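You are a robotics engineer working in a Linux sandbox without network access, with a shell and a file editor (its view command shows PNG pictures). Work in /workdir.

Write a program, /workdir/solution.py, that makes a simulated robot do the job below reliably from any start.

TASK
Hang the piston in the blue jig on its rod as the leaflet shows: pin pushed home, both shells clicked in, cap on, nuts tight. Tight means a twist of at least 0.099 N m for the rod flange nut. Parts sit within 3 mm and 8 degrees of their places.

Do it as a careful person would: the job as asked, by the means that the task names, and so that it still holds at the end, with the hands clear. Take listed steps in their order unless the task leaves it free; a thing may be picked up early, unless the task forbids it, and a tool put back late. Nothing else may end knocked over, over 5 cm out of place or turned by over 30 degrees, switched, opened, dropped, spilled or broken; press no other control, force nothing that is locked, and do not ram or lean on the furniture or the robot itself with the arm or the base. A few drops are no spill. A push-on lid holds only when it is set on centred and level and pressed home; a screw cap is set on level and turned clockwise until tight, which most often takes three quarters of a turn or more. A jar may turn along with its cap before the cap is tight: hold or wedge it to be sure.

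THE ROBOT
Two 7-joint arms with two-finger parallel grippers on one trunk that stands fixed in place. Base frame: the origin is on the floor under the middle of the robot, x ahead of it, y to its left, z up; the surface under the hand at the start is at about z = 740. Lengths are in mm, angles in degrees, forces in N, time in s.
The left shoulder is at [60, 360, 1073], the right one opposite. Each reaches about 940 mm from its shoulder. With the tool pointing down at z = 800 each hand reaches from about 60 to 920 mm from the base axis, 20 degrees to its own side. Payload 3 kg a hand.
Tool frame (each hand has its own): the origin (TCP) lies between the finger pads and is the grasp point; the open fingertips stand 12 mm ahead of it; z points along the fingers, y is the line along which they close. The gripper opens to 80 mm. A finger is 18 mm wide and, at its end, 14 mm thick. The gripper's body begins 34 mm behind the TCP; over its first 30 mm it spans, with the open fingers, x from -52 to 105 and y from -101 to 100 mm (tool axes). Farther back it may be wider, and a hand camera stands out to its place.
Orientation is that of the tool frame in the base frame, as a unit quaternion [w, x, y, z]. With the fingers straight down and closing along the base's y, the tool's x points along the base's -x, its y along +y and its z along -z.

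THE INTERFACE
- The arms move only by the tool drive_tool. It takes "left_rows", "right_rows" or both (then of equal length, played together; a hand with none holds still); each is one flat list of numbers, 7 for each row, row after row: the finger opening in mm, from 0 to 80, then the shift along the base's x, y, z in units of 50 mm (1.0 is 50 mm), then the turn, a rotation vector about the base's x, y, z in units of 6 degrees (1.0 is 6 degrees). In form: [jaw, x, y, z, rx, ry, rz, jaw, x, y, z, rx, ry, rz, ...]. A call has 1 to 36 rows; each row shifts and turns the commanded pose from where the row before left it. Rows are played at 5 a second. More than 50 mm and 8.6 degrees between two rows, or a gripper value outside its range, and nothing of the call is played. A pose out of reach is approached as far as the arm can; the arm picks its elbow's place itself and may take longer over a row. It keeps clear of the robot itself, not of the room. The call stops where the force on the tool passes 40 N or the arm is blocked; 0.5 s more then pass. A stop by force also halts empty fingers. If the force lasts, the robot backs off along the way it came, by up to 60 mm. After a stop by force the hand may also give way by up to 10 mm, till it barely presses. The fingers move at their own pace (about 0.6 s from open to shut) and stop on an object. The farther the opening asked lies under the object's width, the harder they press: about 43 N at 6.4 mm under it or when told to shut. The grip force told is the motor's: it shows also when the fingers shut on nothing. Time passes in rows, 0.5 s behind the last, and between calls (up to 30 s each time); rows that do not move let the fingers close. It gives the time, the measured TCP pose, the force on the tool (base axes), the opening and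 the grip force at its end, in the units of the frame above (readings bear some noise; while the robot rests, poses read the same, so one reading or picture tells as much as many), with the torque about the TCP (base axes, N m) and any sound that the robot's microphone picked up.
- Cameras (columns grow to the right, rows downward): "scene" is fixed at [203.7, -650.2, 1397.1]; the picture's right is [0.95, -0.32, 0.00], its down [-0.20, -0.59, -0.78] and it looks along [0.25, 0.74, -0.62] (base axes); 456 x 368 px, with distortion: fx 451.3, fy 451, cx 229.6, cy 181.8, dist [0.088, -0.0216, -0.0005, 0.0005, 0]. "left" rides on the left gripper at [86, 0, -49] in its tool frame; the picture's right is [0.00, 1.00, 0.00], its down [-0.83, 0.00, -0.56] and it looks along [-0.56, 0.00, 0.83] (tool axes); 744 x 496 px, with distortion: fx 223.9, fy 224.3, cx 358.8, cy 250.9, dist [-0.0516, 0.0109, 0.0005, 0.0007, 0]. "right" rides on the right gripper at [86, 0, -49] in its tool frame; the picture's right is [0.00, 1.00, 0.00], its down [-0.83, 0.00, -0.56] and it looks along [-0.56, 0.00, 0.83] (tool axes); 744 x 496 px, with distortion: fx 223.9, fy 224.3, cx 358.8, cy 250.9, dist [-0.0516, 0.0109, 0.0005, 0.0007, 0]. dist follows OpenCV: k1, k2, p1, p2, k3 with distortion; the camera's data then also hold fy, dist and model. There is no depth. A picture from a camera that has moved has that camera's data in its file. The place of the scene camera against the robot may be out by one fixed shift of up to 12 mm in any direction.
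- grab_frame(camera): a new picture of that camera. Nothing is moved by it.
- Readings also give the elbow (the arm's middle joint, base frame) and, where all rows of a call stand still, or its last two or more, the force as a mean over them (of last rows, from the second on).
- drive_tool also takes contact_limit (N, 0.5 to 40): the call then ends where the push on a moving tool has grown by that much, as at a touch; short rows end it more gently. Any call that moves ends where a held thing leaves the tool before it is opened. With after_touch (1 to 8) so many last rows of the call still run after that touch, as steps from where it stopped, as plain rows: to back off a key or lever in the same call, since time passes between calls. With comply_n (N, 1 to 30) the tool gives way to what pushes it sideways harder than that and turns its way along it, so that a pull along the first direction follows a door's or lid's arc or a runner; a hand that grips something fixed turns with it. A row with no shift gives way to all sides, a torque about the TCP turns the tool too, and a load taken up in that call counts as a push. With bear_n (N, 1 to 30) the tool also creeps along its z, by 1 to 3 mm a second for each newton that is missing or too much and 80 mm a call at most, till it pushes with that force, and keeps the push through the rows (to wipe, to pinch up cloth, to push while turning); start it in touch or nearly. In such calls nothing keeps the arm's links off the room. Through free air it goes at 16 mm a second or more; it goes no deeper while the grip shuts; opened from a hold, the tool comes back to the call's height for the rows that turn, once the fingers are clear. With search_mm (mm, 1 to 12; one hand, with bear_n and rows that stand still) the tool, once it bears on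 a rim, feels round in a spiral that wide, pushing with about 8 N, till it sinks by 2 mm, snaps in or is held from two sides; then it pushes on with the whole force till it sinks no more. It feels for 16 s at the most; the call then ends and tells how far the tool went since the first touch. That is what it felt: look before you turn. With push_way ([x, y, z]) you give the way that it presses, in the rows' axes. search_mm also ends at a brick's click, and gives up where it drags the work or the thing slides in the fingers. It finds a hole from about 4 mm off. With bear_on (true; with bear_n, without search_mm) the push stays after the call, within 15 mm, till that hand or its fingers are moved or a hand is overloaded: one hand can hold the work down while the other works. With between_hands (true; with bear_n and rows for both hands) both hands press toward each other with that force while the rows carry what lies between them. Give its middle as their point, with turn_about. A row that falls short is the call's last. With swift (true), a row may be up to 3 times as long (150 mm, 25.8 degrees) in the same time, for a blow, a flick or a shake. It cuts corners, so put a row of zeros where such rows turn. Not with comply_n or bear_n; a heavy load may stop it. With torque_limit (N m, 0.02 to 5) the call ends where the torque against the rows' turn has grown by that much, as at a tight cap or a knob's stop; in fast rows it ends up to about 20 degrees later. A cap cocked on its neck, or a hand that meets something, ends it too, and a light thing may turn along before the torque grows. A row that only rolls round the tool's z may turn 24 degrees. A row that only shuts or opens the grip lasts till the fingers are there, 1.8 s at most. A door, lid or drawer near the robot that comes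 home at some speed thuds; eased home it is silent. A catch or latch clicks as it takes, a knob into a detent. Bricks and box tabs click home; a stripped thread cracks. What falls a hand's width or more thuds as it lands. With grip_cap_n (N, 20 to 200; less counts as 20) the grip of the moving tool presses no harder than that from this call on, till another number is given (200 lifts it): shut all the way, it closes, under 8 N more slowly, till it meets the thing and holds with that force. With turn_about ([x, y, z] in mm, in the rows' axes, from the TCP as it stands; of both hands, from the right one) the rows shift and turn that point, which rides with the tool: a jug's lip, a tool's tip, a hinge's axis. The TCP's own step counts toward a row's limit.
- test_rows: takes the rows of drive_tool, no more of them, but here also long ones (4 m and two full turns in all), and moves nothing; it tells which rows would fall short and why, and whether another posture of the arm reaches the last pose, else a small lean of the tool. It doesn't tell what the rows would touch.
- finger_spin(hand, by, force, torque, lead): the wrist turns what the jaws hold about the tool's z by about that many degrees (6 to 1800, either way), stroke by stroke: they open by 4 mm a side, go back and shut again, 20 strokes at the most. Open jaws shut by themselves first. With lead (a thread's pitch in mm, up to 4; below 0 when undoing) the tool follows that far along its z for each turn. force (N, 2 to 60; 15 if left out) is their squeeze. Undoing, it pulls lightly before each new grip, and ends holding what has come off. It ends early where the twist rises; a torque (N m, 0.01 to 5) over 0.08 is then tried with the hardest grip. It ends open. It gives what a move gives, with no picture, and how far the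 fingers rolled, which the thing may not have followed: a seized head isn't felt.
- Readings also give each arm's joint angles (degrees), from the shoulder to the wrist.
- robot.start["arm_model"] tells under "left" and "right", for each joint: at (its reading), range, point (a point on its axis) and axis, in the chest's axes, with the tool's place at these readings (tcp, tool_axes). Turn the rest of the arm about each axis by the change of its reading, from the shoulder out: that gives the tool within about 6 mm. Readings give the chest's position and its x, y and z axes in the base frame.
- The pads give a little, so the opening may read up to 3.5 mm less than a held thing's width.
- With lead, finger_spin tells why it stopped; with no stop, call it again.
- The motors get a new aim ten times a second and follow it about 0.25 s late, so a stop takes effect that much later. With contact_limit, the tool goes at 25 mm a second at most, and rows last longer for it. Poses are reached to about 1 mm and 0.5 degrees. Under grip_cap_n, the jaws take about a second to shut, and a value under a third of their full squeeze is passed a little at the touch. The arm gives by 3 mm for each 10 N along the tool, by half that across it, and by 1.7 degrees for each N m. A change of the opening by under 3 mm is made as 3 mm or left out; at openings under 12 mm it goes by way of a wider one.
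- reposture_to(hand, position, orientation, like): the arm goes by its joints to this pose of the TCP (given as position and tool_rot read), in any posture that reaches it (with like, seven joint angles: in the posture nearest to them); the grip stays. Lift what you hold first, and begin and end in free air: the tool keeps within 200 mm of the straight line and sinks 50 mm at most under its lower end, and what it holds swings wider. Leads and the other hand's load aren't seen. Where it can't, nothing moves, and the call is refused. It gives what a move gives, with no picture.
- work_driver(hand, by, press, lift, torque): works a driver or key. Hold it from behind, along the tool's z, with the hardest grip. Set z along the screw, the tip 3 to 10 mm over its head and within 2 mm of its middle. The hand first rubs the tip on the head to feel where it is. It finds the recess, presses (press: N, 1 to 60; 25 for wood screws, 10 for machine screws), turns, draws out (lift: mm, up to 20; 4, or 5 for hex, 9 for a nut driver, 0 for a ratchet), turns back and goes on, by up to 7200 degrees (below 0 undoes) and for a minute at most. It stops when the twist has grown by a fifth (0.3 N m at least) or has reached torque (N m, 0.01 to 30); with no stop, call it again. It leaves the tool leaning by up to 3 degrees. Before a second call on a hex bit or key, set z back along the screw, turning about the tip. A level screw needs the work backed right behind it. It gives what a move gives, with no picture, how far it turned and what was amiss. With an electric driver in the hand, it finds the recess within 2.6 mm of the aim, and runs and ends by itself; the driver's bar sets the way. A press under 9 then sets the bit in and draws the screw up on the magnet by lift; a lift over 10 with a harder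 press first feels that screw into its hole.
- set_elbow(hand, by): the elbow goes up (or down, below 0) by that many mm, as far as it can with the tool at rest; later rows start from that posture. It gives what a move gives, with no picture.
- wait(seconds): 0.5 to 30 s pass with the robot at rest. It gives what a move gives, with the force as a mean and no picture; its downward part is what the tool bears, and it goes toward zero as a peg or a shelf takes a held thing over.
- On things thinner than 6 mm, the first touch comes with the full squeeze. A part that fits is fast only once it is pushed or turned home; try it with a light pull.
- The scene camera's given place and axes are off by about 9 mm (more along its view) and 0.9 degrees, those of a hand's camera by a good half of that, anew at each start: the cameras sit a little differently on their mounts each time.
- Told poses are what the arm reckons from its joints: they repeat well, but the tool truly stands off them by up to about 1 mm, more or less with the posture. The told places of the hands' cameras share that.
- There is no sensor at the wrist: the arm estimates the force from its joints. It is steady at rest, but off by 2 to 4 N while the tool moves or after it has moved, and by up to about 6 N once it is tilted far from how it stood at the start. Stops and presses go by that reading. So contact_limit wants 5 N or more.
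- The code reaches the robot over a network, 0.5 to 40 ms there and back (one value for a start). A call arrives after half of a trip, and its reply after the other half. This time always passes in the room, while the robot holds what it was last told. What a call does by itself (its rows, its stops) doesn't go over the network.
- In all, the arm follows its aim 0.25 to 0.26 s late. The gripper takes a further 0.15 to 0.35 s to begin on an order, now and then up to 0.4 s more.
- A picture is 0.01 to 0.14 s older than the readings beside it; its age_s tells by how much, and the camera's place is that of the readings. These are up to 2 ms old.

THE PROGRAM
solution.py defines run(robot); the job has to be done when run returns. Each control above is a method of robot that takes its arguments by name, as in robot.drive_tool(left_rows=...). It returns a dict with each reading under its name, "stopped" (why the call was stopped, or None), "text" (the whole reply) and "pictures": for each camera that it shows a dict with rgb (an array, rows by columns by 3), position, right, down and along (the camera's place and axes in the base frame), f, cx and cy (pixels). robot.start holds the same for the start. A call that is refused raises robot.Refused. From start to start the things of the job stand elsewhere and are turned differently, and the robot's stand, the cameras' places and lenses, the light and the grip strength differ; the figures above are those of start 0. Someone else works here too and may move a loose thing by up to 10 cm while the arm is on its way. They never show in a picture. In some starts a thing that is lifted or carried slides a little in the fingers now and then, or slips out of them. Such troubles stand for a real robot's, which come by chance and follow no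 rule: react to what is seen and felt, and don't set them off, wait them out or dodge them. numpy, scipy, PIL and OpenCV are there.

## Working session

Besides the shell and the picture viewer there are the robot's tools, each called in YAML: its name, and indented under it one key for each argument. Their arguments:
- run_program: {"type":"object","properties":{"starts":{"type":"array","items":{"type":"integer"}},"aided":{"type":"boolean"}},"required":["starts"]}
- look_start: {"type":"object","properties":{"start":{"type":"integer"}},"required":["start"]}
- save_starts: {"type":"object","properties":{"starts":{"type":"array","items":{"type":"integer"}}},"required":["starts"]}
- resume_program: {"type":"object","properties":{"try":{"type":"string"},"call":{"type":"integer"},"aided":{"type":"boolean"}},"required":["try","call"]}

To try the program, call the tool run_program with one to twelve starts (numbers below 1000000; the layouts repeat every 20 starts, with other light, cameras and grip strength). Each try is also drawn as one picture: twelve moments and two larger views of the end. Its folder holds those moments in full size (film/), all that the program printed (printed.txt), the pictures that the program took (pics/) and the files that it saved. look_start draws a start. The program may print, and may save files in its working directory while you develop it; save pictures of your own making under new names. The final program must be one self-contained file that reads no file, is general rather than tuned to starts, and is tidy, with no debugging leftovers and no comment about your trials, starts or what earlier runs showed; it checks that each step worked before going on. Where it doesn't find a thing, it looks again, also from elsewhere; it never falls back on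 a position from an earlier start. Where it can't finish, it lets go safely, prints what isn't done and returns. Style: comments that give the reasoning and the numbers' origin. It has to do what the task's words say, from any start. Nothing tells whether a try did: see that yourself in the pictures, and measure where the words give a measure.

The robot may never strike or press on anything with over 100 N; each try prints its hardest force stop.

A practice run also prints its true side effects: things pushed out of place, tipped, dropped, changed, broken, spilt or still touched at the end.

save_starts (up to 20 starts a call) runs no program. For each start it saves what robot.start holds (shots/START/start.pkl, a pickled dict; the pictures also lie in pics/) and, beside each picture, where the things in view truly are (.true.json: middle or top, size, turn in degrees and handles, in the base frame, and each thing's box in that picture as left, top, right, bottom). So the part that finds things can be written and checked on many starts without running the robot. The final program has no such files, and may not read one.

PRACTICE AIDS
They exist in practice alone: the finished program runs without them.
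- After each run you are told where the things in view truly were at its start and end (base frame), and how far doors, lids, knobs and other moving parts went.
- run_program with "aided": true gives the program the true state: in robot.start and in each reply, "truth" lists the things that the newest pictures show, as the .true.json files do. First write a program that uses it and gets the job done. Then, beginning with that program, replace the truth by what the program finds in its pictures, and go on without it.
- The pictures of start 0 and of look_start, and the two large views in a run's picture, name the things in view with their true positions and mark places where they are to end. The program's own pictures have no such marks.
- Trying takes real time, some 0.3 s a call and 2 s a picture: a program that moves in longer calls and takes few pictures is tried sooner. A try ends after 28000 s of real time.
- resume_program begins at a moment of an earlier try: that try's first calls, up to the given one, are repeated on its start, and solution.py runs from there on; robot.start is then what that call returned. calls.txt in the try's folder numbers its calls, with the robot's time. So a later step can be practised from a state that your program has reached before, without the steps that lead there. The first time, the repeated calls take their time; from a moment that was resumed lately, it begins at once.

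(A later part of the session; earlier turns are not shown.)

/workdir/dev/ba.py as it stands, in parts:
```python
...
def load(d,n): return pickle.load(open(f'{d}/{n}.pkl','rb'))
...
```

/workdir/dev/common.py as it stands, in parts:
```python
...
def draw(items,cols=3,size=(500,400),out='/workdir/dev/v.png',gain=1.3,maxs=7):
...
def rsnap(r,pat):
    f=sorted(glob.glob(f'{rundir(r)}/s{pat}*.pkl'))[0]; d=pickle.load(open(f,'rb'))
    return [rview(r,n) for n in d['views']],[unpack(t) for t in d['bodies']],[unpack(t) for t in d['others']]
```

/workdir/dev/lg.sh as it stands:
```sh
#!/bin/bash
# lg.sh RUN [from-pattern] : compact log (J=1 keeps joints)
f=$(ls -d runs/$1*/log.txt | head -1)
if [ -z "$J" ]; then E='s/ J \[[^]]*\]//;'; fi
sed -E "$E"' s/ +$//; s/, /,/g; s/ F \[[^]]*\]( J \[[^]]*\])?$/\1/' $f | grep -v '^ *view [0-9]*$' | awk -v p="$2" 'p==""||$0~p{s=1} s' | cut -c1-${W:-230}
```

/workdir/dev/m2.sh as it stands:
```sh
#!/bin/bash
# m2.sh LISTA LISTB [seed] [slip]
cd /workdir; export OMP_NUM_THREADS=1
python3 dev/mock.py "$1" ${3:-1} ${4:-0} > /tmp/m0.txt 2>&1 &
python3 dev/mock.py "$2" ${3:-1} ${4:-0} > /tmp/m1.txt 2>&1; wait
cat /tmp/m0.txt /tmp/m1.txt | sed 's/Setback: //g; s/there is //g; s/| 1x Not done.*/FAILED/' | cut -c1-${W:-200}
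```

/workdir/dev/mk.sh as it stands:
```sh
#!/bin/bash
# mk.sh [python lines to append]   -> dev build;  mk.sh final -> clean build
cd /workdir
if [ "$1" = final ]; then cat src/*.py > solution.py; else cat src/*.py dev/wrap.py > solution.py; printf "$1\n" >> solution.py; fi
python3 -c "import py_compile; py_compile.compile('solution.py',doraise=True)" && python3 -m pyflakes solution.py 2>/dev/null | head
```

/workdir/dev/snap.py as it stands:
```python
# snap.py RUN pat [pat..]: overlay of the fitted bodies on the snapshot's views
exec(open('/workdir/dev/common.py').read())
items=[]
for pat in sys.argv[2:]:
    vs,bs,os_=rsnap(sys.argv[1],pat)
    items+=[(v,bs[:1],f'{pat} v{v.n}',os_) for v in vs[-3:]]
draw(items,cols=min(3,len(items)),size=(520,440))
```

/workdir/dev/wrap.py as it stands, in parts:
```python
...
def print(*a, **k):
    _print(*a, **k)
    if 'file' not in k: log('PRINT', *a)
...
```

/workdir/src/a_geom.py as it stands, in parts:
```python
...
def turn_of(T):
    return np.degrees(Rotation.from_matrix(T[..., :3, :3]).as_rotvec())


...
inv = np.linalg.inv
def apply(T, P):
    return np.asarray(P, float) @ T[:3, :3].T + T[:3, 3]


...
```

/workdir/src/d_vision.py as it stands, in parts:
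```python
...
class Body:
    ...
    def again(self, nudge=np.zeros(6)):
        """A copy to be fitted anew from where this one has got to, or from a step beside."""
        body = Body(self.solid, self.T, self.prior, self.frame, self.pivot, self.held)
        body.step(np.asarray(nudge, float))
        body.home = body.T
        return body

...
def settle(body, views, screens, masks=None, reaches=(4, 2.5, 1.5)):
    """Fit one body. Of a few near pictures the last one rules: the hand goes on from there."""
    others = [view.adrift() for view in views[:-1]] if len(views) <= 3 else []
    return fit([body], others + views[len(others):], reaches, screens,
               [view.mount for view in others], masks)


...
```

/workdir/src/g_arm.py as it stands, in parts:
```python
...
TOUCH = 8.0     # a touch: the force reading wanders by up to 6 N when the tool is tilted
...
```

View /workdir/dev/v.png

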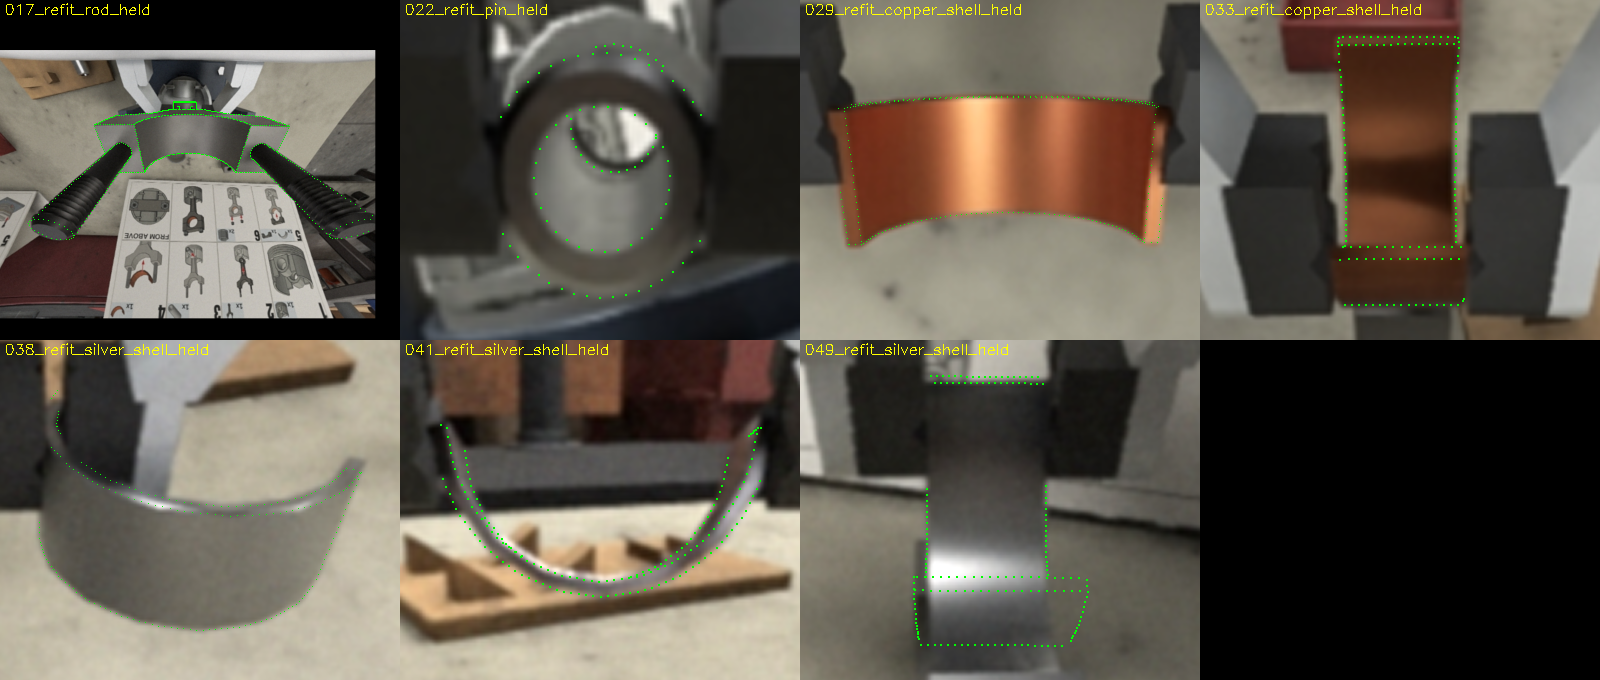

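```bash
cd /workdir; cat > /tmp/t.py <<'EOF'
exec(open('/workdir/dev/common.py').read())
vs,bs,os_=rsnap('025_start14','049_refit_silver'); os_=[o for o in os_ if not o.held]
res=[]
for x,z,a in product((-4,0,4),(-4,0,4),(-30,-20,-10,0,10,20,30)):
    b=settle(bs[1].again((x,0,z,0,a,0)),vs,os_,None,(6,4,2.5,1.5)); res.append((b.score,(x,z,a),b))
res.sort(key=lambda r:-r[0])
for s,n,b in res[:8]: print('%.2f'%s,n,(apply(b.T,b.pivot)-apply(bs[1].T,b.pivot)).round(1),turn_of(b.T@inv(bs[1].T)).round(1))
draw([(vs[0],[r[2]],'%.2f'%r[0],os_) for r in res[:3]]+[(vs[0],[bs[1]],'start',os_)],cols=4,size=(400,440),maxs=2.5)
EOF
python3 /tmp/t.py
```

```text
0.47 (4, -4, -10) [ 3.9 -0.4 -6.4] [  0.3 -15.1  -0.4]
0.45 (0, -4, -30) [ 1.6 -0.4 -5.9] [  0.3 -25.3  -0.4]
0.45 (0, -4, -20) [ 0.2 -0.4 -3.9] [  0.2 -21.9  -0.2]
0.43 (4, -4, -30) [ 3.  -0.3 -4.7] [  0.2 -27.2  -0.2]
0.42 (-4, 0, -30) [-1.  -0.3 -2.8] [  0.2 -25.5  -0.3]
0.42 (-4, 4, -10) [-0.8 -0.3 -2.9] [  0.2 -24.6  -0.2]
0.42 (-4, -4, 10) [-6.  -0.2 -3.5] [-0.   6.8 -0.1]
0.42 (-4, 0, -20) [-0.8 -0.3 -3. ] [  0.2 -24.7  -0.2]
```

View /workdir/dev/v.png

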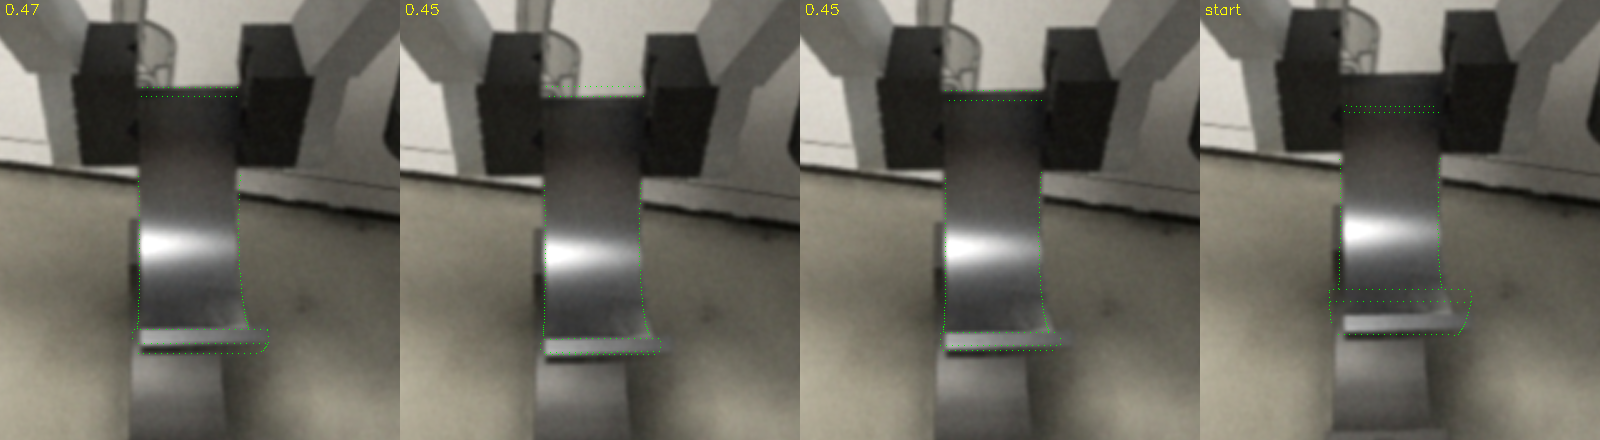

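```bash
cd /workdir; dev/mk.sh "TRIES=6"; dev/m2.sh "[2,14,5]" "[4,8,0]"
```

```text
2 calls 308 23s rr rr pl cl cl sl sl cr* cl fl sl worst 2.3 | 1x the left arm fell short
      HOPFAIL left [369, 70, 790] t27 y-0 [ 74.  28.  -8. 149.  71. -22.  -4.] -> [273, 35, 802] t48 y-131 [ 46.  24.  25. 137. -56.  67. -14.]
      SHORT left [369, 70, 890] t27 y-0 [ 56.  14.   9. 139. 116. -28. -58.]
      SHORT left [369, 70, 890] t27 y-0 [ 52.  14.  12. 139. 115. -28. -57.]
14 calls 381 38s rr pl pr cr cr cr cr sr* sr sr cr cr fr DRAG sr worst 1.6 | 1x the left arm fell short
      SHORT left [400, 2, 791] t31 y8 [ 53.  31.   6. 146.  38. -28.  22.]
      SHORT left [400, 2, 791] t31 y8 [ 53.  31.   5. 146.  37. -28.  23.]
      HOPFAIL right [506, 0, 943] t50 y-0 [ 19.  41.  15.  81.  16. 102.  31.] -> [587, 145, 812] t24 y87 [ 48.  69.   0.  44. -15.  86. -36.]
      WHY second nut [  0. -73.   6.] yaw [ -0.  -0. -95.] 48
      WHY dragged second nut [ 23. -55.   0.] right [546, -83, 767] t35 y-100 1.9
5 calls 334 31s rr pr pr cr* cr sr sl cl cl fr sr* sl worst 2.8 | 2x the left arm fell short
      HOPFAIL left [634, 266, 841] t42 y-170 [ -19.   55.   34.   78.  -12.   94. -154.] -> [555, 286, 818] t90 y105 [  80.   75.  -51.  150. -159.  101.   57.]
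      SHORT left [555, 286, 818] t90 y68 [  79.   74.  -50.  150. -159.  101.   56.]
      SHORT left [555, 286, 818] t90 y111 [  79.   74.  -50.  150. -159.  101.   56.]
4 calls 302 21s rl pr cr cr cr sr sr cr cl fr sl worst 1.1 | 1x no clear way for the right arm
      HOPFAIL right [750, -21, 953] t0 y90 [ 22.  49.   6.  62.  -5.  69. -62.] -> [744, 0, 953] t50 y-140 [  28.   48.  -15.   74. -107.  -26.  -77.]
      HOPFAIL right [420, -200, 1080] t0 y-0 [ 10. -28.  13. 145.   7.  63.  18.] -> [744, 0, 953] t50 y-140 [  28.   48.  -15.   74. -107.  -26.  -77.]
      SHORT right [654, -167, 792] t48 y22 [ 19.  81.  -0.  27.  -3. 119.  -4.]
8 calls 331 33s rr pr cr cr cl sl sl sl cl cl DRAG fl* sl worst 1.6 | 
      WHY first nut [89. 40.  6.] yaw [  0.   0. 156.] 48
      WHY dragged first nut [-23.  55.   0.] left [707, 75, 766] t18 y-140 1.0
0 calls 339 26s rr pr pr cr cr cr cr sr sr sr cr cr fl sl worst 1.5 | 
      HOPFAIL right [464, -245, 802] t20 y-120 [ -32.   27.   48.  138.  -47.   50. -185.] -> [408, -23, 800] t36 y50 [ 98.  32. -51. 140. -64.  10.  73.]
```

run_program:
  starts: [20,21,22,23,24,25]
  aided: true

```text
start 20: the program ran to its end; ended at 1235 s after 581 calls; force stops 0; side effects: none; picture: runs/026_start20/film.png
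truly, at the start (base frame, mm): short connecting rod middle [406.0, 174.0, 751.0], turned -149.0 degrees; short wrist pin middle [614.0, -113.0, 757.0], turned -96.0 degrees; rod cap middle [593.0, 78.0, 754.0], turned -42.0 degrees; copper bearing shell middle [570.0, -300.0, 749.0], turned 143.0 degrees; silver bearing shell middle [342.0, 44.0, 749.0], turned 119.0 degrees; rod flange nut middle [326.0, -141.0, 746.0], turned -169.0 degrees; rod flange nut middle [453.0, -159.0, 746.0], turned -152.0 degrees; shell board middle [610.0, -153.0, 751.0], turned 174.0 degrees; new piston middle [500.0, 0.0, 779.0], turned -180.0 degrees; scrap tray middle [530.0, -430.0, 755.0], turned -90.0 degrees
truly, at the end (base frame, mm): short connecting rod middle [499.0, 0.0, 851.0], turned 0.0 degrees; short wrist pin middle [500.0, 0.0, 783.0], turned -89.0 degrees; rod cap middle [500.0, 0.0, 909.0], turned 0.0 degrees; rod flange nut middle [499.0, 30.0, 929.0], turned 158.0 degrees; rod flange nut middle [500.0, -30.0, 929.0], turned -132.0 degrees; pump cover middle [350.0, -695.0, 755.0], turned -90.0 degrees; hex key middle [350.0, -835.0, 788.0], turned -90.0 degrees; wear plate middle [350.0, -545.0, 743.0], turned -90.0 degrees; cover screw middle [462.0, -760.0, 766.0], turned -90.0 degrees; key block middle [350.0, -835.0, 760.0], turned -90.0 degrees; new gear middle [515.0, -767.0, 783.0], turned -90.0 degrees; cover screw middle [462.0, -830.0, 766.0], turned -90.0 degrees; gear block middle [490.0, -795.0, 755.0], turned -90.0 degrees; new gear middle [515.0, -823.0, 783.0], turned -90.0 degrees; rusty gear middle [601.0, -760.0, 757.0], turned -90.0 degrees; scrap tray middle [530.0, -430.0, 755.0], turned -90.0 degrees
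Setback: there is no room to fit the copper shell
Setback: the cap would not go in
Setback: the second nut is not tight (the twist at the wrist rose to the torque asked for)
Setback: the second nut was not found
Setback: the second nut is not tight (the twist at the wrist rose to the torque asked for)
Done: pin home, both shells clicked in, cap on, both nuts tight.
calls 581 views 102 time 1235 cpu 255

start 21: the program ran to its end; ended at 1064 s after 646 calls; force stops 2, the hardest at 44 N; side effects: none; picture: runs/026_start21/film.png
truly, at the start (base frame, mm): short connecting rod middle [677.0, 221.0, 751.0], turned -164.0 degrees; short wrist pin middle [656.0, -84.0, 757.0], turned -95.0 degrees; rod cap middle [517.0, -42.0, 754.0], turned -2.0 degrees; copper bearing shell middle [526.0, -141.0, 749.0], turned 108.0 degrees; silver bearing shell middle [473.0, -197.0, 749.0], turned 134.0 degrees; rod flange nut middle [453.0, 111.0, 746.0], turned -67.0 degrees; rod flange nut middle [785.0, -118.0, 746.0], turned -13.0 degrees; shell board middle [652.0, -124.0, 751.0], turned 175.0 degrees; new piston middle [650.0, 50.0, 779.0], turned -180.0 degrees; scrap tray middle [680.0, -380.0, 755.0], turned -90.0 degrees; wear plate middle [500.0, -495.0, 743.0], turned -90.0 degrees
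truly, at the end (base frame, mm): short connecting rod middle [650.0, 49.0, 851.0], turned 0.0 degrees; short wrist pin middle [650.0, 50.0, 783.0], turned 90.0 degrees; rod cap middle [650.0, 49.0, 909.0], turned -180.0 degrees; copper bearing shell middle [650.0, 49.0, 884.0], turned 0.0 degrees; rod flange nut middle [477.0, 17.0, 746.0], turned -20.0 degrees; rod flange nut middle [785.0, -118.0, 746.0], turned -13.0 degrees; hex key middle [500.0, -785.0, 788.0], turned -90.0 degrees; pump cover middle [500.0, -645.0, 755.0], turned -90.0 degrees; key block middle [500.0, -785.0, 760.0], turned -90.0 degrees; wear plate middle [500.0, -495.0, 743.0], turned -90.0 degrees; cover screw middle [612.0, -710.0, 766.0], turned -90.0 degrees; cover screw middle [612.0, -780.0, 766.0], turned -90.0 degrees; gear block middle [640.0, -745.0, 755.0], turned -90.0 degrees; new gear middle [665.0, -717.0, 783.0], turned -90.0 degrees; new gear middle [665.0, -773.0, 783.0], turned -90.0 degrees
Setback: there is no room to fit the silver shell
Setback: the work is not as it was left
Setback: the silver shell did not click
Setback: the silver shell did not click
Setback: the pictures of the first nut disagree
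Setback: the pictures of the first nut disagree
Setback: the pictures of the first nut disagree
Setback: the pictures of the first nut disagree
Setback: the first nut would not go in
Setback: the pictures of the first nut disagree
Not done: tighten the first nut; turn the piston square again; tighten the second nut; turn the piston square again
calls 646 views 140 time 1064 cpu 380

start 22: the program ran to its end; ended at 1417 s after 727 calls; force stops 1, the hardest at 46 N; side effects: none; picture: runs/026_start22/film.png
truly, at the start (base frame, mm): short connecting rod middle [380.0, 157.0, 751.0], turned -94.0 degrees; short wrist pin middle [414.0, -87.0, 757.0], turned -83.0 degrees; rod cap middle [523.0, 169.0, 754.0], turned -108.0 degrees; copper bearing shell middle [302.0, 68.0, 749.0], turned -92.0 degrees; silver bearing shell middle [559.0, -94.0, 749.0], turned -49.0 degrees; rod flange nut middle [319.0, -184.0, 746.0], turned 50.0 degrees; rod flange nut middle [336.0, -144.0, 746.0], turned -173.0 degrees; new piston middle [450.0, 50.0, 779.0], turned -180.0 degrees; shell board middle [419.0, -127.0, 751.0], turned -173.0 degrees; leaflet middle [704.0, 46.0, 873.0], turned -89.0 degrees; scrap tray middle [480.0, -380.0, 755.0], turned -90.0 degrees
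truly, at the end (base frame, mm): short connecting rod middle [450.0, 50.0, 851.0], turned 174.0 degrees; rod cap middle [450.0, 50.0, 909.0], turned 174.0 degrees; copper bearing shell middle [450.0, 50.0, 884.0], turned -7.0 degrees; rod flange nut middle [319.0, -184.0, 746.0], turned 50.0 degrees; rod flange nut middle [447.0, 20.0, 929.0], turned -74.0 degrees; hex key middle [300.0, -785.0, 788.0], turned -90.0 degrees; pump cover middle [300.0, -645.0, 755.0], turned -90.0 degrees; cover screw middle [412.0, -710.0, 766.0], turned -90.0 degrees; key block middle [300.0, -785.0, 760.0], turned -90.0 degrees; new gear middle [465.0, -717.0, 783.0], turned -90.0 degrees; cover screw middle [412.0, -780.0, 766.0], turned -90.0 degrees; gear block middle [440.0, -745.0, 755.0], turned -90.0 degrees; new gear middle [465.0, -773.0, 783.0], turned -90.0 degrees; wear plate middle [300.0, -495.0, 743.0], turned -90.0 degrees; rusty gear middle [551.0, -710.0, 757.0], turned -90.0 degrees; rusty gear middle [551.0, -780.0, 757.0], turned -90.0 degrees
Setback: the rod slipped out of the fingers
Setback: the rod slipped out of the fingers
Setback: the pin would not go in
Setback: there is no clear way for the left arm
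Setback: the silver shell slipped out of the fingers
Setback: the fingers met something on their way to the silver shell
Setback: the fingers met something on their way to the silver shell
Setback: the cap slipped out of the fingers
Setback: the first nut is no longer where it was seen
Setback: the first nut is not tight (the twist at the wrist rose to the torque asked for)
Setback: the first nut was not found
Setback: the first nut was not found
Setback: the first nut was not found
Setback: the first nut is no longer where it was seen
Not done: tighten the first nut; turn the piston square again; tighten the second nut; turn the piston square again
calls 727 views 149 time 1417 cpu 433

start 23: the program ran to its end; ended at 1053 s after 495 calls; force stops 1, the hardest at 40 N; side effects: none; picture: runs/026_start23/film.png
truly, at the start (base frame, mm): short connecting rod middle [484.0, 82.0, 751.0], turned 173.0 degrees; short wrist pin middle [487.0, -193.0, 757.0], turned -89.0 degrees; rod cap middle [691.0, 184.0, 754.0], turned 141.0 degrees; copper bearing shell middle [380.0, -230.0, 749.0], turned 49.0 degrees; silver bearing shell middle [449.0, -66.0, 749.0], turned 43.0 degrees; rod flange nut middle [566.0, -146.0, 746.0], turned 52.0 degrees; rod flange nut middle [620.0, -97.0, 746.0], turned -13.0 degrees; shell board middle [488.0, -233.0, 751.0], turned -179.0 degrees; new piston middle [550.0, -50.0, 779.0], turned -180.0 degrees; leaflet middle [807.0, -99.0, 873.0], turned -97.0 degrees; scrap tray middle [580.0, -480.0, 755.0], turned -90.0 degrees
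truly, at the end (base frame, mm): short connecting rod middle [550.0, -50.0, 851.0], turned 0.0 degrees; short wrist pin middle [550.0, -50.0, 783.0], turned -88.0 degrees; rod cap middle [550.0, -49.0, 909.0], turned 0.0 degrees; rod flange nut middle [550.0, -80.0, 929.0], turned -19.0 degrees; rod flange nut middle [550.0, -20.0, 929.0], turned 169.0 degrees; pump cover middle [400.0, -745.0, 755.0], turned -90.0 degrees; wear plate middle [400.0, -595.0, 743.0], turned -90.0 degrees; hex key middle [400.0, -885.0, 788.0], turned -90.0 degrees; key block middle [400.0, -885.0, 760.0], turned -90.0 degrees; cover screw middle [512.0, -810.0, 766.0], turned -90.0 degrees; new gear middle [565.0, -817.0, 783.0], turned -90.0 degrees; cover screw middle [512.0, -880.0, 766.0], turned -90.0 degrees; gear block middle [540.0, -845.0, 755.0], turned -90.0 degrees; new gear middle [565.0, -873.0, 783.0], turned -90.0 degrees; scrap tray middle [580.0, -480.0, 755.0], turned -90.0 degrees; rusty gear middle [651.0, -810.0, 757.0], turned -90.0 degrees
Setback: the right arm was stopped (stopped in row 12 (right hand): the arm was blocked (forearm on something outsid)
Setback: the second nut would not go in
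Setback: the second nut is not tight (the force on the tool passed its limit at 40 N (the readings are from after the stop); the commanded pose is now the measured one)
Done: pin home, both shells clicked in, cap on, both nuts tight.
calls 495 views 75 time 1053 cpu 202

start 24: the program ran to its end; ended at 926 s after 402 calls; force stops 1, the hardest at 40 N; side effects: none; picture: runs/026_start24/film.png
truly, at the start (base frame, mm): short connecting rod middle [735.0, 182.0, 751.0], turned 177.0 degrees; short wrist pin middle [797.0, -171.0, 757.0], turned -80.0 degrees; rod cap middle [599.0, 55.0, 754.0], turned 35.0 degrees; copper bearing shell middle [794.0, -93.0, 749.0], turned -74.0 degrees; silver bearing shell middle [613.0, -184.0, 749.0], turned 157.0 degrees; rod flange nut middle [719.0, -115.0, 746.0], turned -93.0 degrees; rod flange nut middle [606.0, -129.0, 746.0], turned 69.0 degrees; new piston middle [750.0, 0.0, 779.0], turned -180.0 degrees; scrap tray middle [780.0, -430.0, 755.0], turned -90.0 degrees; shell board middle [804.0, -211.0, 751.0], turned -170.0 degrees; wear plate middle [600.0, -545.0, 743.0], turned -90.0 degrees
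truly, at the end (base frame, mm): short connecting rod middle [750.0, 0.0, 851.0], turned 1.0 degrees; short wrist pin middle [750.0, 0.0, 783.0], turned -87.0 degrees; rod cap middle [750.0, 0.0, 909.0], turned -180.0 degrees; copper bearing shell middle [750.0, 0.0, 884.0], turned 0.0 degrees; silver bearing shell middle [750.0, 0.0, 906.0], turned -178.0 degrees; rod flange nut middle [750.0, -30.0, 929.0], turned -75.0 degrees; rod flange nut middle [749.0, 30.0, 929.0], turned 53.0 degrees; pump cover middle [600.0, -695.0, 755.0], turned -90.0 degrees; hex key middle [600.0, -835.0, 788.0], turned -90.0 degrees; wear plate middle [600.0, -545.0, 743.0], turned -90.0 degrees; key block middle [600.0, -835.0, 760.0], turned -90.0 degrees
Done: pin home, both shells clicked in, cap on, both nuts tight.
calls 402 views 69 time 926 cpu 196

start 25: the program ran to its end; ended at 784 s after 416 calls; force stops 1, the hardest at 45 N; side effects: none; picture: runs/026_start25/film.png
truly, at the start (base frame, mm): short connecting rod middle [481.0, 183.0, 751.0], turned -163.0 degrees; short wrist pin middle [513.0, -53.0, 757.0], turned -93.0 degrees; rod cap middle [630.0, 241.0, 754.0], turned -7.0 degrees; copper bearing shell middle [579.0, -267.0, 749.0], turned 9.0 degrees; silver bearing shell middle [355.0, -63.0, 749.0], turned 59.0 degrees; rod flange nut middle [666.0, -12.0, 746.0], turned 4.0 degrees; rod flange nut middle [614.0, 71.0, 746.0], turned 126.0 degrees; shell board middle [510.0, -93.0, 751.0], turned 177.0 degrees; new piston middle [550.0, 50.0, 779.0], turned -180.0 degrees; leaflet middle [847.0, 18.0, 873.0], turned -86.0 degrees; scrap tray middle [580.0, -380.0, 755.0], turned -90.0 degrees
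truly, at the end (base frame, mm): short connecting rod middle [550.0, 50.0, 851.0], turned -2.0 degrees; rod cap middle [630.0, 241.0, 754.0], turned -7.0 degrees; copper bearing shell middle [559.0, 51.0, 883.0], turned -2.0 degrees; silver bearing shell middle [355.0, -63.0, 749.0], turned 59.0 degrees; rod flange nut middle [666.0, -12.0, 746.0], turned 4.0 degrees; rod flange nut middle [614.0, 71.0, 746.0], turned 126.0 degrees; hex key middle [400.0, -785.0, 788.0], turned -90.0 degrees; pump cover middle [400.0, -645.0, 755.0], turned -90.0 degrees; key block middle [400.0, -785.0, 760.0], turned -90.0 degrees; cover screw middle [512.0, -710.0, 766.0], turned -90.0 degrees; wear plate middle [400.0, -495.0, 743.0], turned -90.0 degrees; cover screw middle [512.0, -780.0, 766.0], turned -90.0 degrees; new gear middle [565.0, -717.0, 783.0], turned -90.0 degrees; gear block middle [540.0, -745.0, 755.0], turned -90.0 degrees; new gear middle [565.0, -773.0, 783.0], turned -90.0 degrees; rusty gear middle [651.0, -710.0, 757.0], turned -90.0 degrees
Setback: the rod would not go in
Setback: the work is not as it was left
Setback: the copper shell did not click
Setback: the copper shell was not found
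Setback: the copper shell was not found
Setback: the copper shell was not found
Setback: the copper shell was not found
Not done: click the copper shell into the rod; click the silver shell into the cap; put the cap on; tighten the first nut; turn the piston square again; tighten the second nut; turn the piston square again
calls 416 views 98 time 784 cpu 498
```

```bash
cd /workdir; cat > dev/l.sh <<'EOF'
#!/bin/bash
# l.sh RUN FROM [TO]: log without plain moves
cd /workdir; dev/lg.sh $1 "$2" | grep -vE '^ *#[0-9]+ t[0-9]+ . (repos|drive) \[[^]]*\] w [0-9.]+( J \[[^]]*\])?$' | sed -E "s/\{'contact_limit': ([0-9.]+)\}/<\1>/; s/stopped in row ([0-9]+) \((left|right) hand\): the force on the too$/TOUCH\1/; s/stopped in row ([0-9]+) \((left|right) hand\): the force on the t?o?o?$/TOUCH\1/; s/\(the readings are from after the stop\); the commanded pose is now the measured one//; s/TRUE-est/err/; s/score /sc/" | awk -v e="$3" '{print} e!=""&&NR>1&&$0~e{exit}'
EOF
chmod +x dev/l.sh; dev/l.sh 026_start20 fit_cap
```

```text
=== fit_cap
 APPROACH cap to_go [21.2 11.2 11.2 21.7]
  locate cap half (25,25): [548.0,190.0,754.0] up [0.0,0.0,-1.0] sc0.54  err [1.0,-1.0,-0.0] tilt 0 yaw 60.0
 PICK cap left grip 0 open 36 cost 19.9 [574.0,175.1,761.0] tilt 0 yaw 150
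  #291 t456 l drive<8.0> [573.9,174.8,761.3] w 36.0
 PUT DOWN cap
  drop cost 12.9 at [540.6,200.6,778.5] tool tilt 90 yaw -50 up [0.0,1.0,0.0]
  refit cap held sc0.55 moved [-0.6,-0.1,0.5] [-0.0,0.3,-0.0] at [550.5,189.3,823.2] err [-0.5,0.7,1.8] tilt 90 yaw 40.0
  #301 t472 l drive<8.0> [544.6,196.4,812.8] w 22.0
  #302 t474 l drive<8.0> [544.2,195.8,807.6] w 22.0 F [1.9,0.0,2.4]  TOUCH8
 APPROACH cap to_go [21.2 11.2 11.2 21.7]
  locate cap half (25,25): [548.3,190.5,778.5] up [-0.0,1.0,-0.0] sc0.60  err [0.7,-0.5,0.5] tilt 90 yaw 40.0
 PICK cap left grip 15 open 36 cost 11.0 [551.9,186.1,810.9] tilt 54 yaw -50
  #314 t492 l drive<8.0> [552.3,186.4,811.0] w 36.0
 CHOSE to fit the cap: left #0 cost 2.2 [500.4,33.2,913.5] tilt 36 yaw -90
 #319 t501 l repos [479.0,25.3,1005.6] w 22.0 F [0.5,0.2,-2.2] like [41,-4,4,145,52,4,-56]
 refit cap held sc0.42 moved [3.5,0.6,-4.8] [-0.0,-1.9,0.1] at [500.8,5.3,961.3] err [-0.8,-4.3,-3.3] tilt 180 yaw 0.0
 refit rod  sc0.60 moved [0.8,-2.7,0.8] [0.3,0.3,0.0] at [501.2,-1.9,851.1] err [-0.2,1.9,-0.1] tilt 0 yaw 0.0
 #325 t507 l drive<8.0> [500.5,24.2,954.3] w 22.0
 #326 t509 l drive<6> [501.0,24.2,952.1] w 22.0 F [0.5,1.3,-1.1]  TOUCH7
 #327 t510 l drive<8.0> [502.4,24.5,953.4] w 22.0
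 #328 t512 l drive<6> [502.4,24.6,952.0] w 22.0 F [0.2,1.5,-0.2]  TOUCH6
 #329 t512 l drive<8.0> [501.1,25.7,953.8] w 22.0
 #330 t514 l drive<6> [501.7,25.5,952.1] w 22.0 F [0.0,1.3,-0.7]  TOUCH6
 #331 t515 l drive<8.0> [499.5,25.9,953.5] w 22.0
 #332 t516 l drive<6> [500.6,25.2,952.1] w 22.0 F [0.0,-0.2,0.3]  TOUCH6
 #333 t517 l drive<8.0> [499.9,24.6,953.6] w 22.0
 #334 t519 l drive<6> [499.9,25.0,952.1] w 22.0 F [0.6,-0.3,0.1]  TOUCH7
 #335 t520 l drive<8.0> [500.0,23.3,953.8] w 22.0
 #336 t522 l drive<6> [501.0,23.1,952.2] w 22.0 F [0.2,-0.4,1.4]  TOUCH6
 #337 t522 l drive<8.0> [501.4,24.0,953.5] w 22.0
 #338 t524 l drive<6> [501.9,24.0,952.2] w 22.0 F [0.4,-0.1,0.8]  TOUCH6
 #339 t525 l drive<8.0> [503.2,24.5,953.4] w 22.0
 #340 t526 l drive<6> [503.7,24.6,952.1] w 22.0 F [-0.7,0.1,0.4]  TOUCH6
 #341 t527 l drive<8.0> [503.0,26.5,953.7] w 22.0
 #342 t529 l drive<6> [503.6,26.5,952.0] w 22.0 F [0.1,0.9,0.1]  TOUCH6
 #343 t530 l drive<8.0> [501.7,27.3,953.3] w 22.0
 #344 t531 l drive<6> [502.0,27.3,952.0] w 22.0 F [-0.7,-0.1,-0.5]  TOUCH6
 #345 t532 l drive<8.0> [500.3,27.0,953.4] w 22.0
 #346 t534 l drive<6> [500.6,27.3,952.0] w 22.0 F [0.3,-0.2,-0.8]  TOUCH6
 #347 t534 l drive<8.0> [498.4,26.4,953.5] w 22.0
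 #348 t536 l drive<6> [499.1,26.5,952.2] w 22.0 F [0.8,0.5,-0.3]  TOUCH6
 #349 t537 l drive<8.0> [498.9,25.0,953.4] w 22.0
 #350 t539 l drive<6> [499.1,24.7,952.1] w 22.0 F [-0.3,-0.1,0.2]  TOUCH6
 #351 t539 l drive<8.0> [499.2,23.0,953.7] w 22.0
 #352 t541 l drive<6> [499.6,23.3,952.0] w 22.0 F [-0.5,-0.4,-0.6]  TOUCH6
 #353 t542 l drive<8.0> [500.3,22.6,953.7] w 22.0
 #354 t544 l drive<6> [500.3,22.7,952.0] w 22.0 F [0.0,-0.3,-0.7]  TOUCH6
 #355 t544 l drive<8.0> [501.6,21.9,953.6] w 22.0
 #356 t546 l drive<6> [502.1,22.3,952.0] w 22.0 F [-0.1,-0.2,0.3]  TOUCH6
 #357 t547 l drive<8.0> [503.0,22.9,953.4] w 22.0
 #358 t548 l drive<6> [503.1,23.0,952.1] w 22.0 F [0.2,0.0,-0.6]  TOUCH6
PRINT Setback: the cap would not go in
RECOVER
 PUT DOWN cap
  drop cost 11.3 at [500.6,199.2,778.5] tool tilt 56 yaw 50 up [0.0,1.0,0.0]
  refit cap held sc0.70 moved [-4.0,-0.4,4.5] [0.0,7.9,-0.1] at [505.4,204.8,818.7] err [3.6,3.2,-1.7] tilt 90 yaw 140.0
  #366 t560 l drive<8.0> [512.7,213.8,815.5] w 22.0
  #367 t561 l drive<8.0> [513.0,213.9,813.7] w 22.0 F [0.5,0.2,0.9]  TOUCH5
=== fit_cap
 APPROACH cap to_go [21.2 11.2 11.2 21.7]
  locate cap half (25,25): [515.1,216.5,778.5] up [-0.0,1.0,-0.0] sc0.69  err [0.9,1.5,0.5] tilt 90 yaw 140.0
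 PICK cap left grip 9 open 36 cost 9.8 [519.6,221.9,808.5] tilt 90 yaw -93
  #380 t578 l drive<8.0> [519.8,221.9,808.1] w 36.0
 CHOSE to fit the cap: left #0 cost 1.2 [501.3,27.4,915.9] tilt 0 yaw -90
 #385 t587 l repos [482.2,20.4,1003.9] w 22.0 F [-0.4,-0.4,-2.2] like [23,4,16,125,-1,52,-10]
 refit cap held sc0.63 moved [-1.2,0.0,-1.1] [0.1,-0.0,0.2] at [501.0,-3.9,959.9] err [-0.0,0.9,0.1] tilt 180 yaw 0.0
 refit rod  sc0.59 moved [-0.0,1.6,-0.1] [-0.2,0.1,-0.2] at [501.1,-0.5,851.0] err [-0.1,0.5,-0.0] tilt 0 yaw 0.0
 #393 t595 l drive<8.0> [501.4,30.1,956.1] w 22.0
 #394 t597 l drive<6> [501.3,30.4,948.1] w 22.0
 #395 t601 l drive<8.0> [501.6,29.7,914.5] w 22.0 F [-0.8,0.4,0.3]  TOUCH16
=== fit_nut
 APPROACH first nut to_go [12.9 23.9 34.9]
  locate first nut half (25,25): [452.6,-158.7,746.0] up [-0.0,0.0,1.0] sc0.39  err [0.4,-0.3,0.0] tilt 0 yaw -152.0 (cpu 3s)
 PICK first nut left grip 0 open 29 cost 11.5 [452.6,-158.7,755.2] tilt 0 yaw -151
  #405 t617 l drive<8.0> [452.8,-159.0,755.9] w 30.0
 CHOSE to fit the first nut: left #2 cost 2.6 [501.3,-30.4,941.4] tilt 0 yaw -120
 refit first nut held sc0.40 moved [-1.0,0.1,0.8] [-0.0,-0.9,0.0] at [500.5,-31.8,950.7] err [0.5,1.8,0.3] tilt 0 yaw -120.0
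 refit rod  sc0.55 moved [-0.7,0.1,0.3] [0.2,0.4,0.1] at [500.1,-0.3,851.3] err [0.9,0.3,-0.3] tilt 0 yaw 0.0
 #416 t630 l drive<8.0> [501.8,-29.8,952.6] w 14.0
 #417 t632 l drive<6> [501.6,-30.0,946.2] w 13.9
 #418 t633 l drive<8.0> [501.6,-31.0,946.2] w 13.9
 #419 t694 l finge{'by': 1440,'torque': 0.125,'lead': 1.25} [500.5,-29.8,942.3] w 24.1 F [0.4,-0.1,-1.5]   {'fingers rolled': 1040.0,'strokes': 7}
 #420 t754 l finge{'by': 1440,'torque': 0.125,'lead': 1.25} [499.2,-30.4,940.0] w 23.7 F [1.3,-0.6,-0.5]   {'fingers rolled': 900.0,'strokes': 6}
 #421 t787 l finge{'by': 1440,'torque': 0.11,'lead': 1.25} [498.6,-30.8,938.9] w 21.6 F [-1.0,1.0,-0.2]  the twist at the wrist rose to the torque asked for {'fingers rolled': 191.0,'strokes': 4}
=== square_up
 CHOSE to turn the piston back: left #1 cost 0.8 [500.8,-0.6,925.8] tilt 1 yaw -90
 refit rod  sc0.55 moved [-0.2,-0.2,-0.1] [-0.1,-0.0,-4.7] at [499.8,-0.5,851.3] err [0.2,0.5,-0.3] tilt 0 yaw -5.0
 #430 t799 l drive<8.0> [500.7,-0.7,924.7] w 39.6
=== fit_nut
 APPROACH second nut to_go [12.9 23.9 34.9]
  locate second nut half (25,25): [325.1,-141.5,746.0] up [-0.0,-0.0,1.0] sc0.52  err [0.9,0.5,0.0] tilt 0 yaw -169.0
 PICK second nut left grip 0 open 29 cost 11.5 [325.1,-141.5,755.2] tilt 0 yaw -110
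  #442 t815 l drive<8.0> [325.2,-141.5,755.8] w 28.9
 CHOSE to fit the second nut: left #5 cost 2.6 [500.7,29.3,941.7] tilt 1 yaw -120
 refit first nut held sc0.44 moved [2.1,-0.2,-1.0] [-0.0,-0.1,-0.0] at [501.5,30.4,952.8] err [-0.5,-1.4,-0.8] tilt 0 yaw -179.0
 refit rod  sc0.62 moved [-0.5,-0.6,-0.1] [0.1,-0.2,0.2] at [499.6,-1.1,851.2] err [0.4,1.1,-0.2] tilt 0 yaw 0.0
 #454 t830 l drive<8.0> [499.3,26.5,950.6] w 14.0
 #455 t832 l drive<6> [499.5,26.6,948.7] w 14.0 F [-0.6,-0.3,-0.9]  TOUCH7
 #456 t833 l drive<8.0> [500.7,26.7,950.9] w 14.0
 #457 t835 l drive<6> [501.1,26.8,948.6] w 14.0 F [-0.5,-0.3,0.8]  TOUCH8
 #458 t836 l drive<8.0> [499.3,28.1,951.1] w 14.0
 #459 t838 l drive<6> [500.0,27.8,948.4] w 14.0 F [-0.8,-0.2,0.1]  TOUCH7
 #460 t838 l drive<8.0> [498.5,27.7,951.4] w 14.0
 #461 t840 l drive<6> [499.2,27.6,948.8] w 14.0 F [-0.3,-0.2,-0.3]  TOUCH8
 #462 t841 l drive<8.0> [497.8,26.8,951.2] w 14.0
 #463 t843 l drive<6> [498.5,26.5,948.7] w 14.0 F [0.2,0.6,0.1]  TOUCH7
 #464 t844 l drive<8.0> [498.3,25.1,950.9] w 14.0
 #465 t846 l drive<6> [498.8,24.9,948.7] w 14.0 F [0.0,0.5,-0.3]  TOUCH7
 #466 t846 l drive<8.0> [500.3,25.2,951.5] w 14.0
 #467 t848 l drive<6> [500.3,25.3,948.6] w 14.0 F [0.5,0.4,-0.3]  TOUCH7
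 #468 t849 l drive<8.0> [501.5,26.7,951.3] w 14.0
 #469 t851 l drive<6> [501.6,26.5,948.7] w 14.0 F [-0.1,-0.1,1.1]  TOUCH7
 #470 t852 l drive<8.0> [501.3,27.7,951.0] w 14.0
 #471 t854 l drive<6> [501.5,28.0,948.5] w 14.0 F [-0.8,-0.2,-0.1]  TOUCH8
 #472 t854 l drive<8.0> [500.4,29.1,950.8] w 14.0
 #473 t856 l drive<6> [500.3,29.0,946.5] w 14.0 F [-0.6,-0.2,0.4]  TOUCH7
 #474 t858 l drive<8.0> [499.0,29.1,946.9] w 13.9 F [-0.3,1.0,-1.4]  TOUCH2
 #475 t859 l drive<6> [499.2,28.9,946.0] w 13.9 F [-0.2,1.1,0.1]  TOUCH5
 #476 t920 l finge{'by': 1440,'torque': 0.125,'lead': 1.25} [498.6,29.2,944.0] w 23.7 F [0.2,0.7,-0.5]   {'fingers rolled': 1010.0,'strokes': 7}
 #477 t980 l finge{'by': 1440,'torque': 0.125,'lead': 1.25} [498.2,29.3,943.1] w 21.4 F [-1.5,0.6,0.1]   {'fingers rolled': 930.0,'strokes': 6}
 #478 t1013 l finge{'by': 1440,'torque': 0.11,'lead': 1.25} [499.2,30.4,941.6] w 20.4 F [-0.1,0.1,-1.1]  the twist at the wrist rose to the torque asked for {'fingers rolled': 209.0,'strokes': 4}
PRINT Setback: the second nut is not tight (the twist at the wrist rose to the torque asked for)
RECOVER
=== fit_nut
 LOOK_AROUND
  #490 t1027 l repos [495.2,59.6,962.5] w 79.7 F [-0.5,1.2,-1.2] like [27,6,5,129,16,48,20]
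  #491 t1029 l repos [487.7,71.0,962.8] w 79.7 F [-0.2,-0.7,-2.7] like [18,5,17,129,-6,50,-36]
 locate second nut half (150,150): NONE err [4.0,-2.2,-3.8] tilt 0 yaw 154.0 (cpu 5s)
 SURVEY
  #509 t1054 r repos [454.2,-110.7,944.9] w 80.0 F [1.9,0.6,0.3] like [16,6,14,129,9,63,24]
 fixtures [('leaflet','[697.1,6.8,740.2]',0.66),('tray','[529.6,-429.8,738.8]',0.69),('board','[609.8,-152.4,739.1]',0.65)] (cpu 19s)
 locate second nut half (260,360): NONE err [17.4,20.1,189.0] tilt 0 yaw -137.0 (cpu 18s)
PRINT Setback: the second nut was not found
RECOVER
=== fit_nut
 LOOK_AROUND
 locate second nut half (150,150): [500.5,29.0,933.6] up [0.0,0.07,1.0] sc0.43  err [1.5,1.0,-4.6] tilt 0 yaw 154.0
 CHOSE to turn the nut: left #5 cost 1.1 [499.9,28.5,942.8] tilt 0 yaw -60
 refit rod  sc0.51 moved [0.5,0.2,-0.2] [-0.2,0.3,-5.5] at [499.9,-1.0,851.0] err [0.1,1.0,-0.0] tilt 0 yaw -5.0
 #542 t1122 l drive<8.0> [503.7,28.7,942.6] w 24.4
 #543 t1137 l finge{'by': 1440,'torque': 0.125,'lead': 1.25} [504.0,28.7,941.9] w 22.5 F [-0.9,-0.6,-0.6]  the twist at the wrist rose to the torque asked for {'fingers rolled': 44.0,'strokes': 2}
PRINT Setback: the second nut is not tight (the twist at the wrist rose to the torque asked for)
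RECOVER
=== fit_nut
 LOOK_AROUND
 locate second nut half (150,150): [504.3,29.5,929.9] up [-0.02,0.01,1.0] sc0.41  err [-0.3,0.5,-0.9] tilt 0 yaw 151.0 (cpu 5s)
 CHOSE to turn the nut: left #0 cost 2.1 [503.5,28.7,939.1] tilt 1 yaw -5
 refit rod  sc0.51 moved [1.0,0.7,0.3] [-0.3,-0.1,-3.1] at [500.9,-0.5,851.3] err [-0.9,0.5,-0.3] tilt 0 yaw -8.0
 #568 t1174 l drive<8.0> [506.2,29.6,938.2] w 24.4
 #569 t1218 l finge{'by': 1440,'torque': 0.125,'lead': 1.25} [504.2,29.9,939.1] w 22.8 F [-1.4,1.7,-0.8]  the twist at the wrist rose to the torque asked for {'fingers rolled': 174.0,'strokes': 8}
=== square_up
 CHOSE to turn the piston back: left #1 cost 0.8 [501.6,-0.3,925.8] tilt 1 yaw -98
 refit rod  sc0.51 moved [-1.7,-0.4,-0.1] [0.2,-0.1,-0.4] at [499.2,-0.7,851.2] err [0.8,0.7,-0.2] tilt 0 yaw -9.0
 #577 t1228 l drive<8.0> [499.4,-1.2,925.6] w 39.8
=== stand_back
 RECOVER
PRINT Done: pin home,both shells clicked in,cap on,both nuts tight.
PRINT calls 581 views 102 time 1235 cpu 255
```

```bash
cd /workdir; ls runs/026_start20 | grep -E '^s.*(cap_held|nut)' | tr '\n' ' '; grep -h -i -o -E "fingers rolled.{0,200}" -r runs/0[01]*/printed.txt runs/0[01]*/log.txt 2>/dev/null | cut -c1-220 | head; grep -l -r finger_spin runs/0[012]*/calls.txt; python3 - <<'EOF'
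import pickle,glob
p=pickle.load(open(sorted(glob.glob('/workdir/runs/026_start20/v*.pkl'))[-1],'rb'))
print([t for t in p['truth'] if 'nut' in t['name']])
EOF
```

```text
s013_loc_first_nut.pkl s013_loc_second_nut.pkl s046_refit_cap_held.pkl s058_refit_cap_held.pkl s062_refit_cap_held.pkl s063_refit_cap_held.pkl s067_refit_cap_held.pkl s069_loc_first_nut.pkl s071_refit_first_nut_held.pkl s075_loc_second_nut.pkl s077_refit_first_nut_held.pkl s080_loc_second_nut.pkl s090_loc_second_nut.pkl s093_loc_second_nut.pkl s098_loc_second_nut.pkl fingers rolled': 180.0, 'strokes': 2}
fingers rolled: 180.0 | strokes: 2
fingers rolled': 720.0, 'strokes': 5}
fingers rolled: 720.0 | strokes: 5
fingers rolled': 720.0, 'strokes': 5}
fingers rolled: 720.0 | strokes: 5
fingers rolled': 527.0, 'strokes': 5}
fingers rolled: 527.0 | strokes: 5 | stopped: the twist at the wrist rose to the torque asked for
fingers rolled': 0.0, 'strokes': 0}
fingers rolled: 0.0 | strokes: 0 | stopped: the jaws are shut, and hold nothing
runs/016_start0/calls.txt
runs/017_start0/calls.txt
runs/026_start20/calls.txt
runs/026_start22/calls.txt
runs/026_start23/calls.txt
runs/026_start24/calls.txt
[{'name': 'rod flange nut', 'centre': [504.0, 30.0, 929.0], 'size': [13.0, 15.0, 12.0], 'yaw': 150.0, 'tilt': 0, 'foot_top_z': [923.0, 935.0]}, {'name': 'rod flange nut', 'centre': [495.0, -30.0, 929.0], 'size': [13.0, 15.0, 12.0], 'yaw': -141.0, 'tilt': 0, 'foot_top_z': [923.0, 935.0]}]
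```

```bash
cd /workdir; grep -i -E "finger_spin|rolled" runs/016_start0/{calls,printed}.txt runs/017_start0/{calls,printed}.txt | cut -c1-330; python3 dev/snap.py 026_start20 062_refit_cap_held 069_loc_first 071_refit_first 077_refit_first 075_loc_second 093_loc
```

```text
runs/016_start0/calls.txt:307 353.0 s finger_spin
runs/016_start0/calls.txt:310 401.9 s finger_spin
runs/016_start0/calls.txt:313 451.4 s finger_spin
runs/016_start0/calls.txt:316 497.3 s finger_spin
runs/016_start0/calls.txt:337 516.2 s finger_spin
runs/016_start0/calls.txt:340 518.4 s finger_spin
runs/016_start0/calls.txt:343 520.5 s finger_spin
runs/016_start0/calls.txt:346 522.6 s finger_spin
runs/017_start0/calls.txt:307 353.0 s finger_spin
runs/017_start0/calls.txt:310 401.9 s finger_spin
runs/017_start0/calls.txt:313 451.4 s finger_spin
runs/017_start0/calls.txt:316 497.3 s finger_spin
runs/017_start0/calls.txt:318 509.0 s finger_spin
runs/017_start0/calls.txt:320 520.4 s finger_spin
runs/017_start0/calls.txt:322 538.4 s finger_spin
runs/017_start0/calls.txt:324 556.4 s finger_spin
runs/017_start0/calls.txt:326 574.2 s finger_spin
runs/017_start0/calls.txt:328 592.0 s finger_spin
runs/017_start0/calls.txt:330 610.0 s finger_spin
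runs/017_start0/calls.txt:332 627.5 s finger_spin
runs/017_start0/calls.txt:334 645.0 s finger_spin
```

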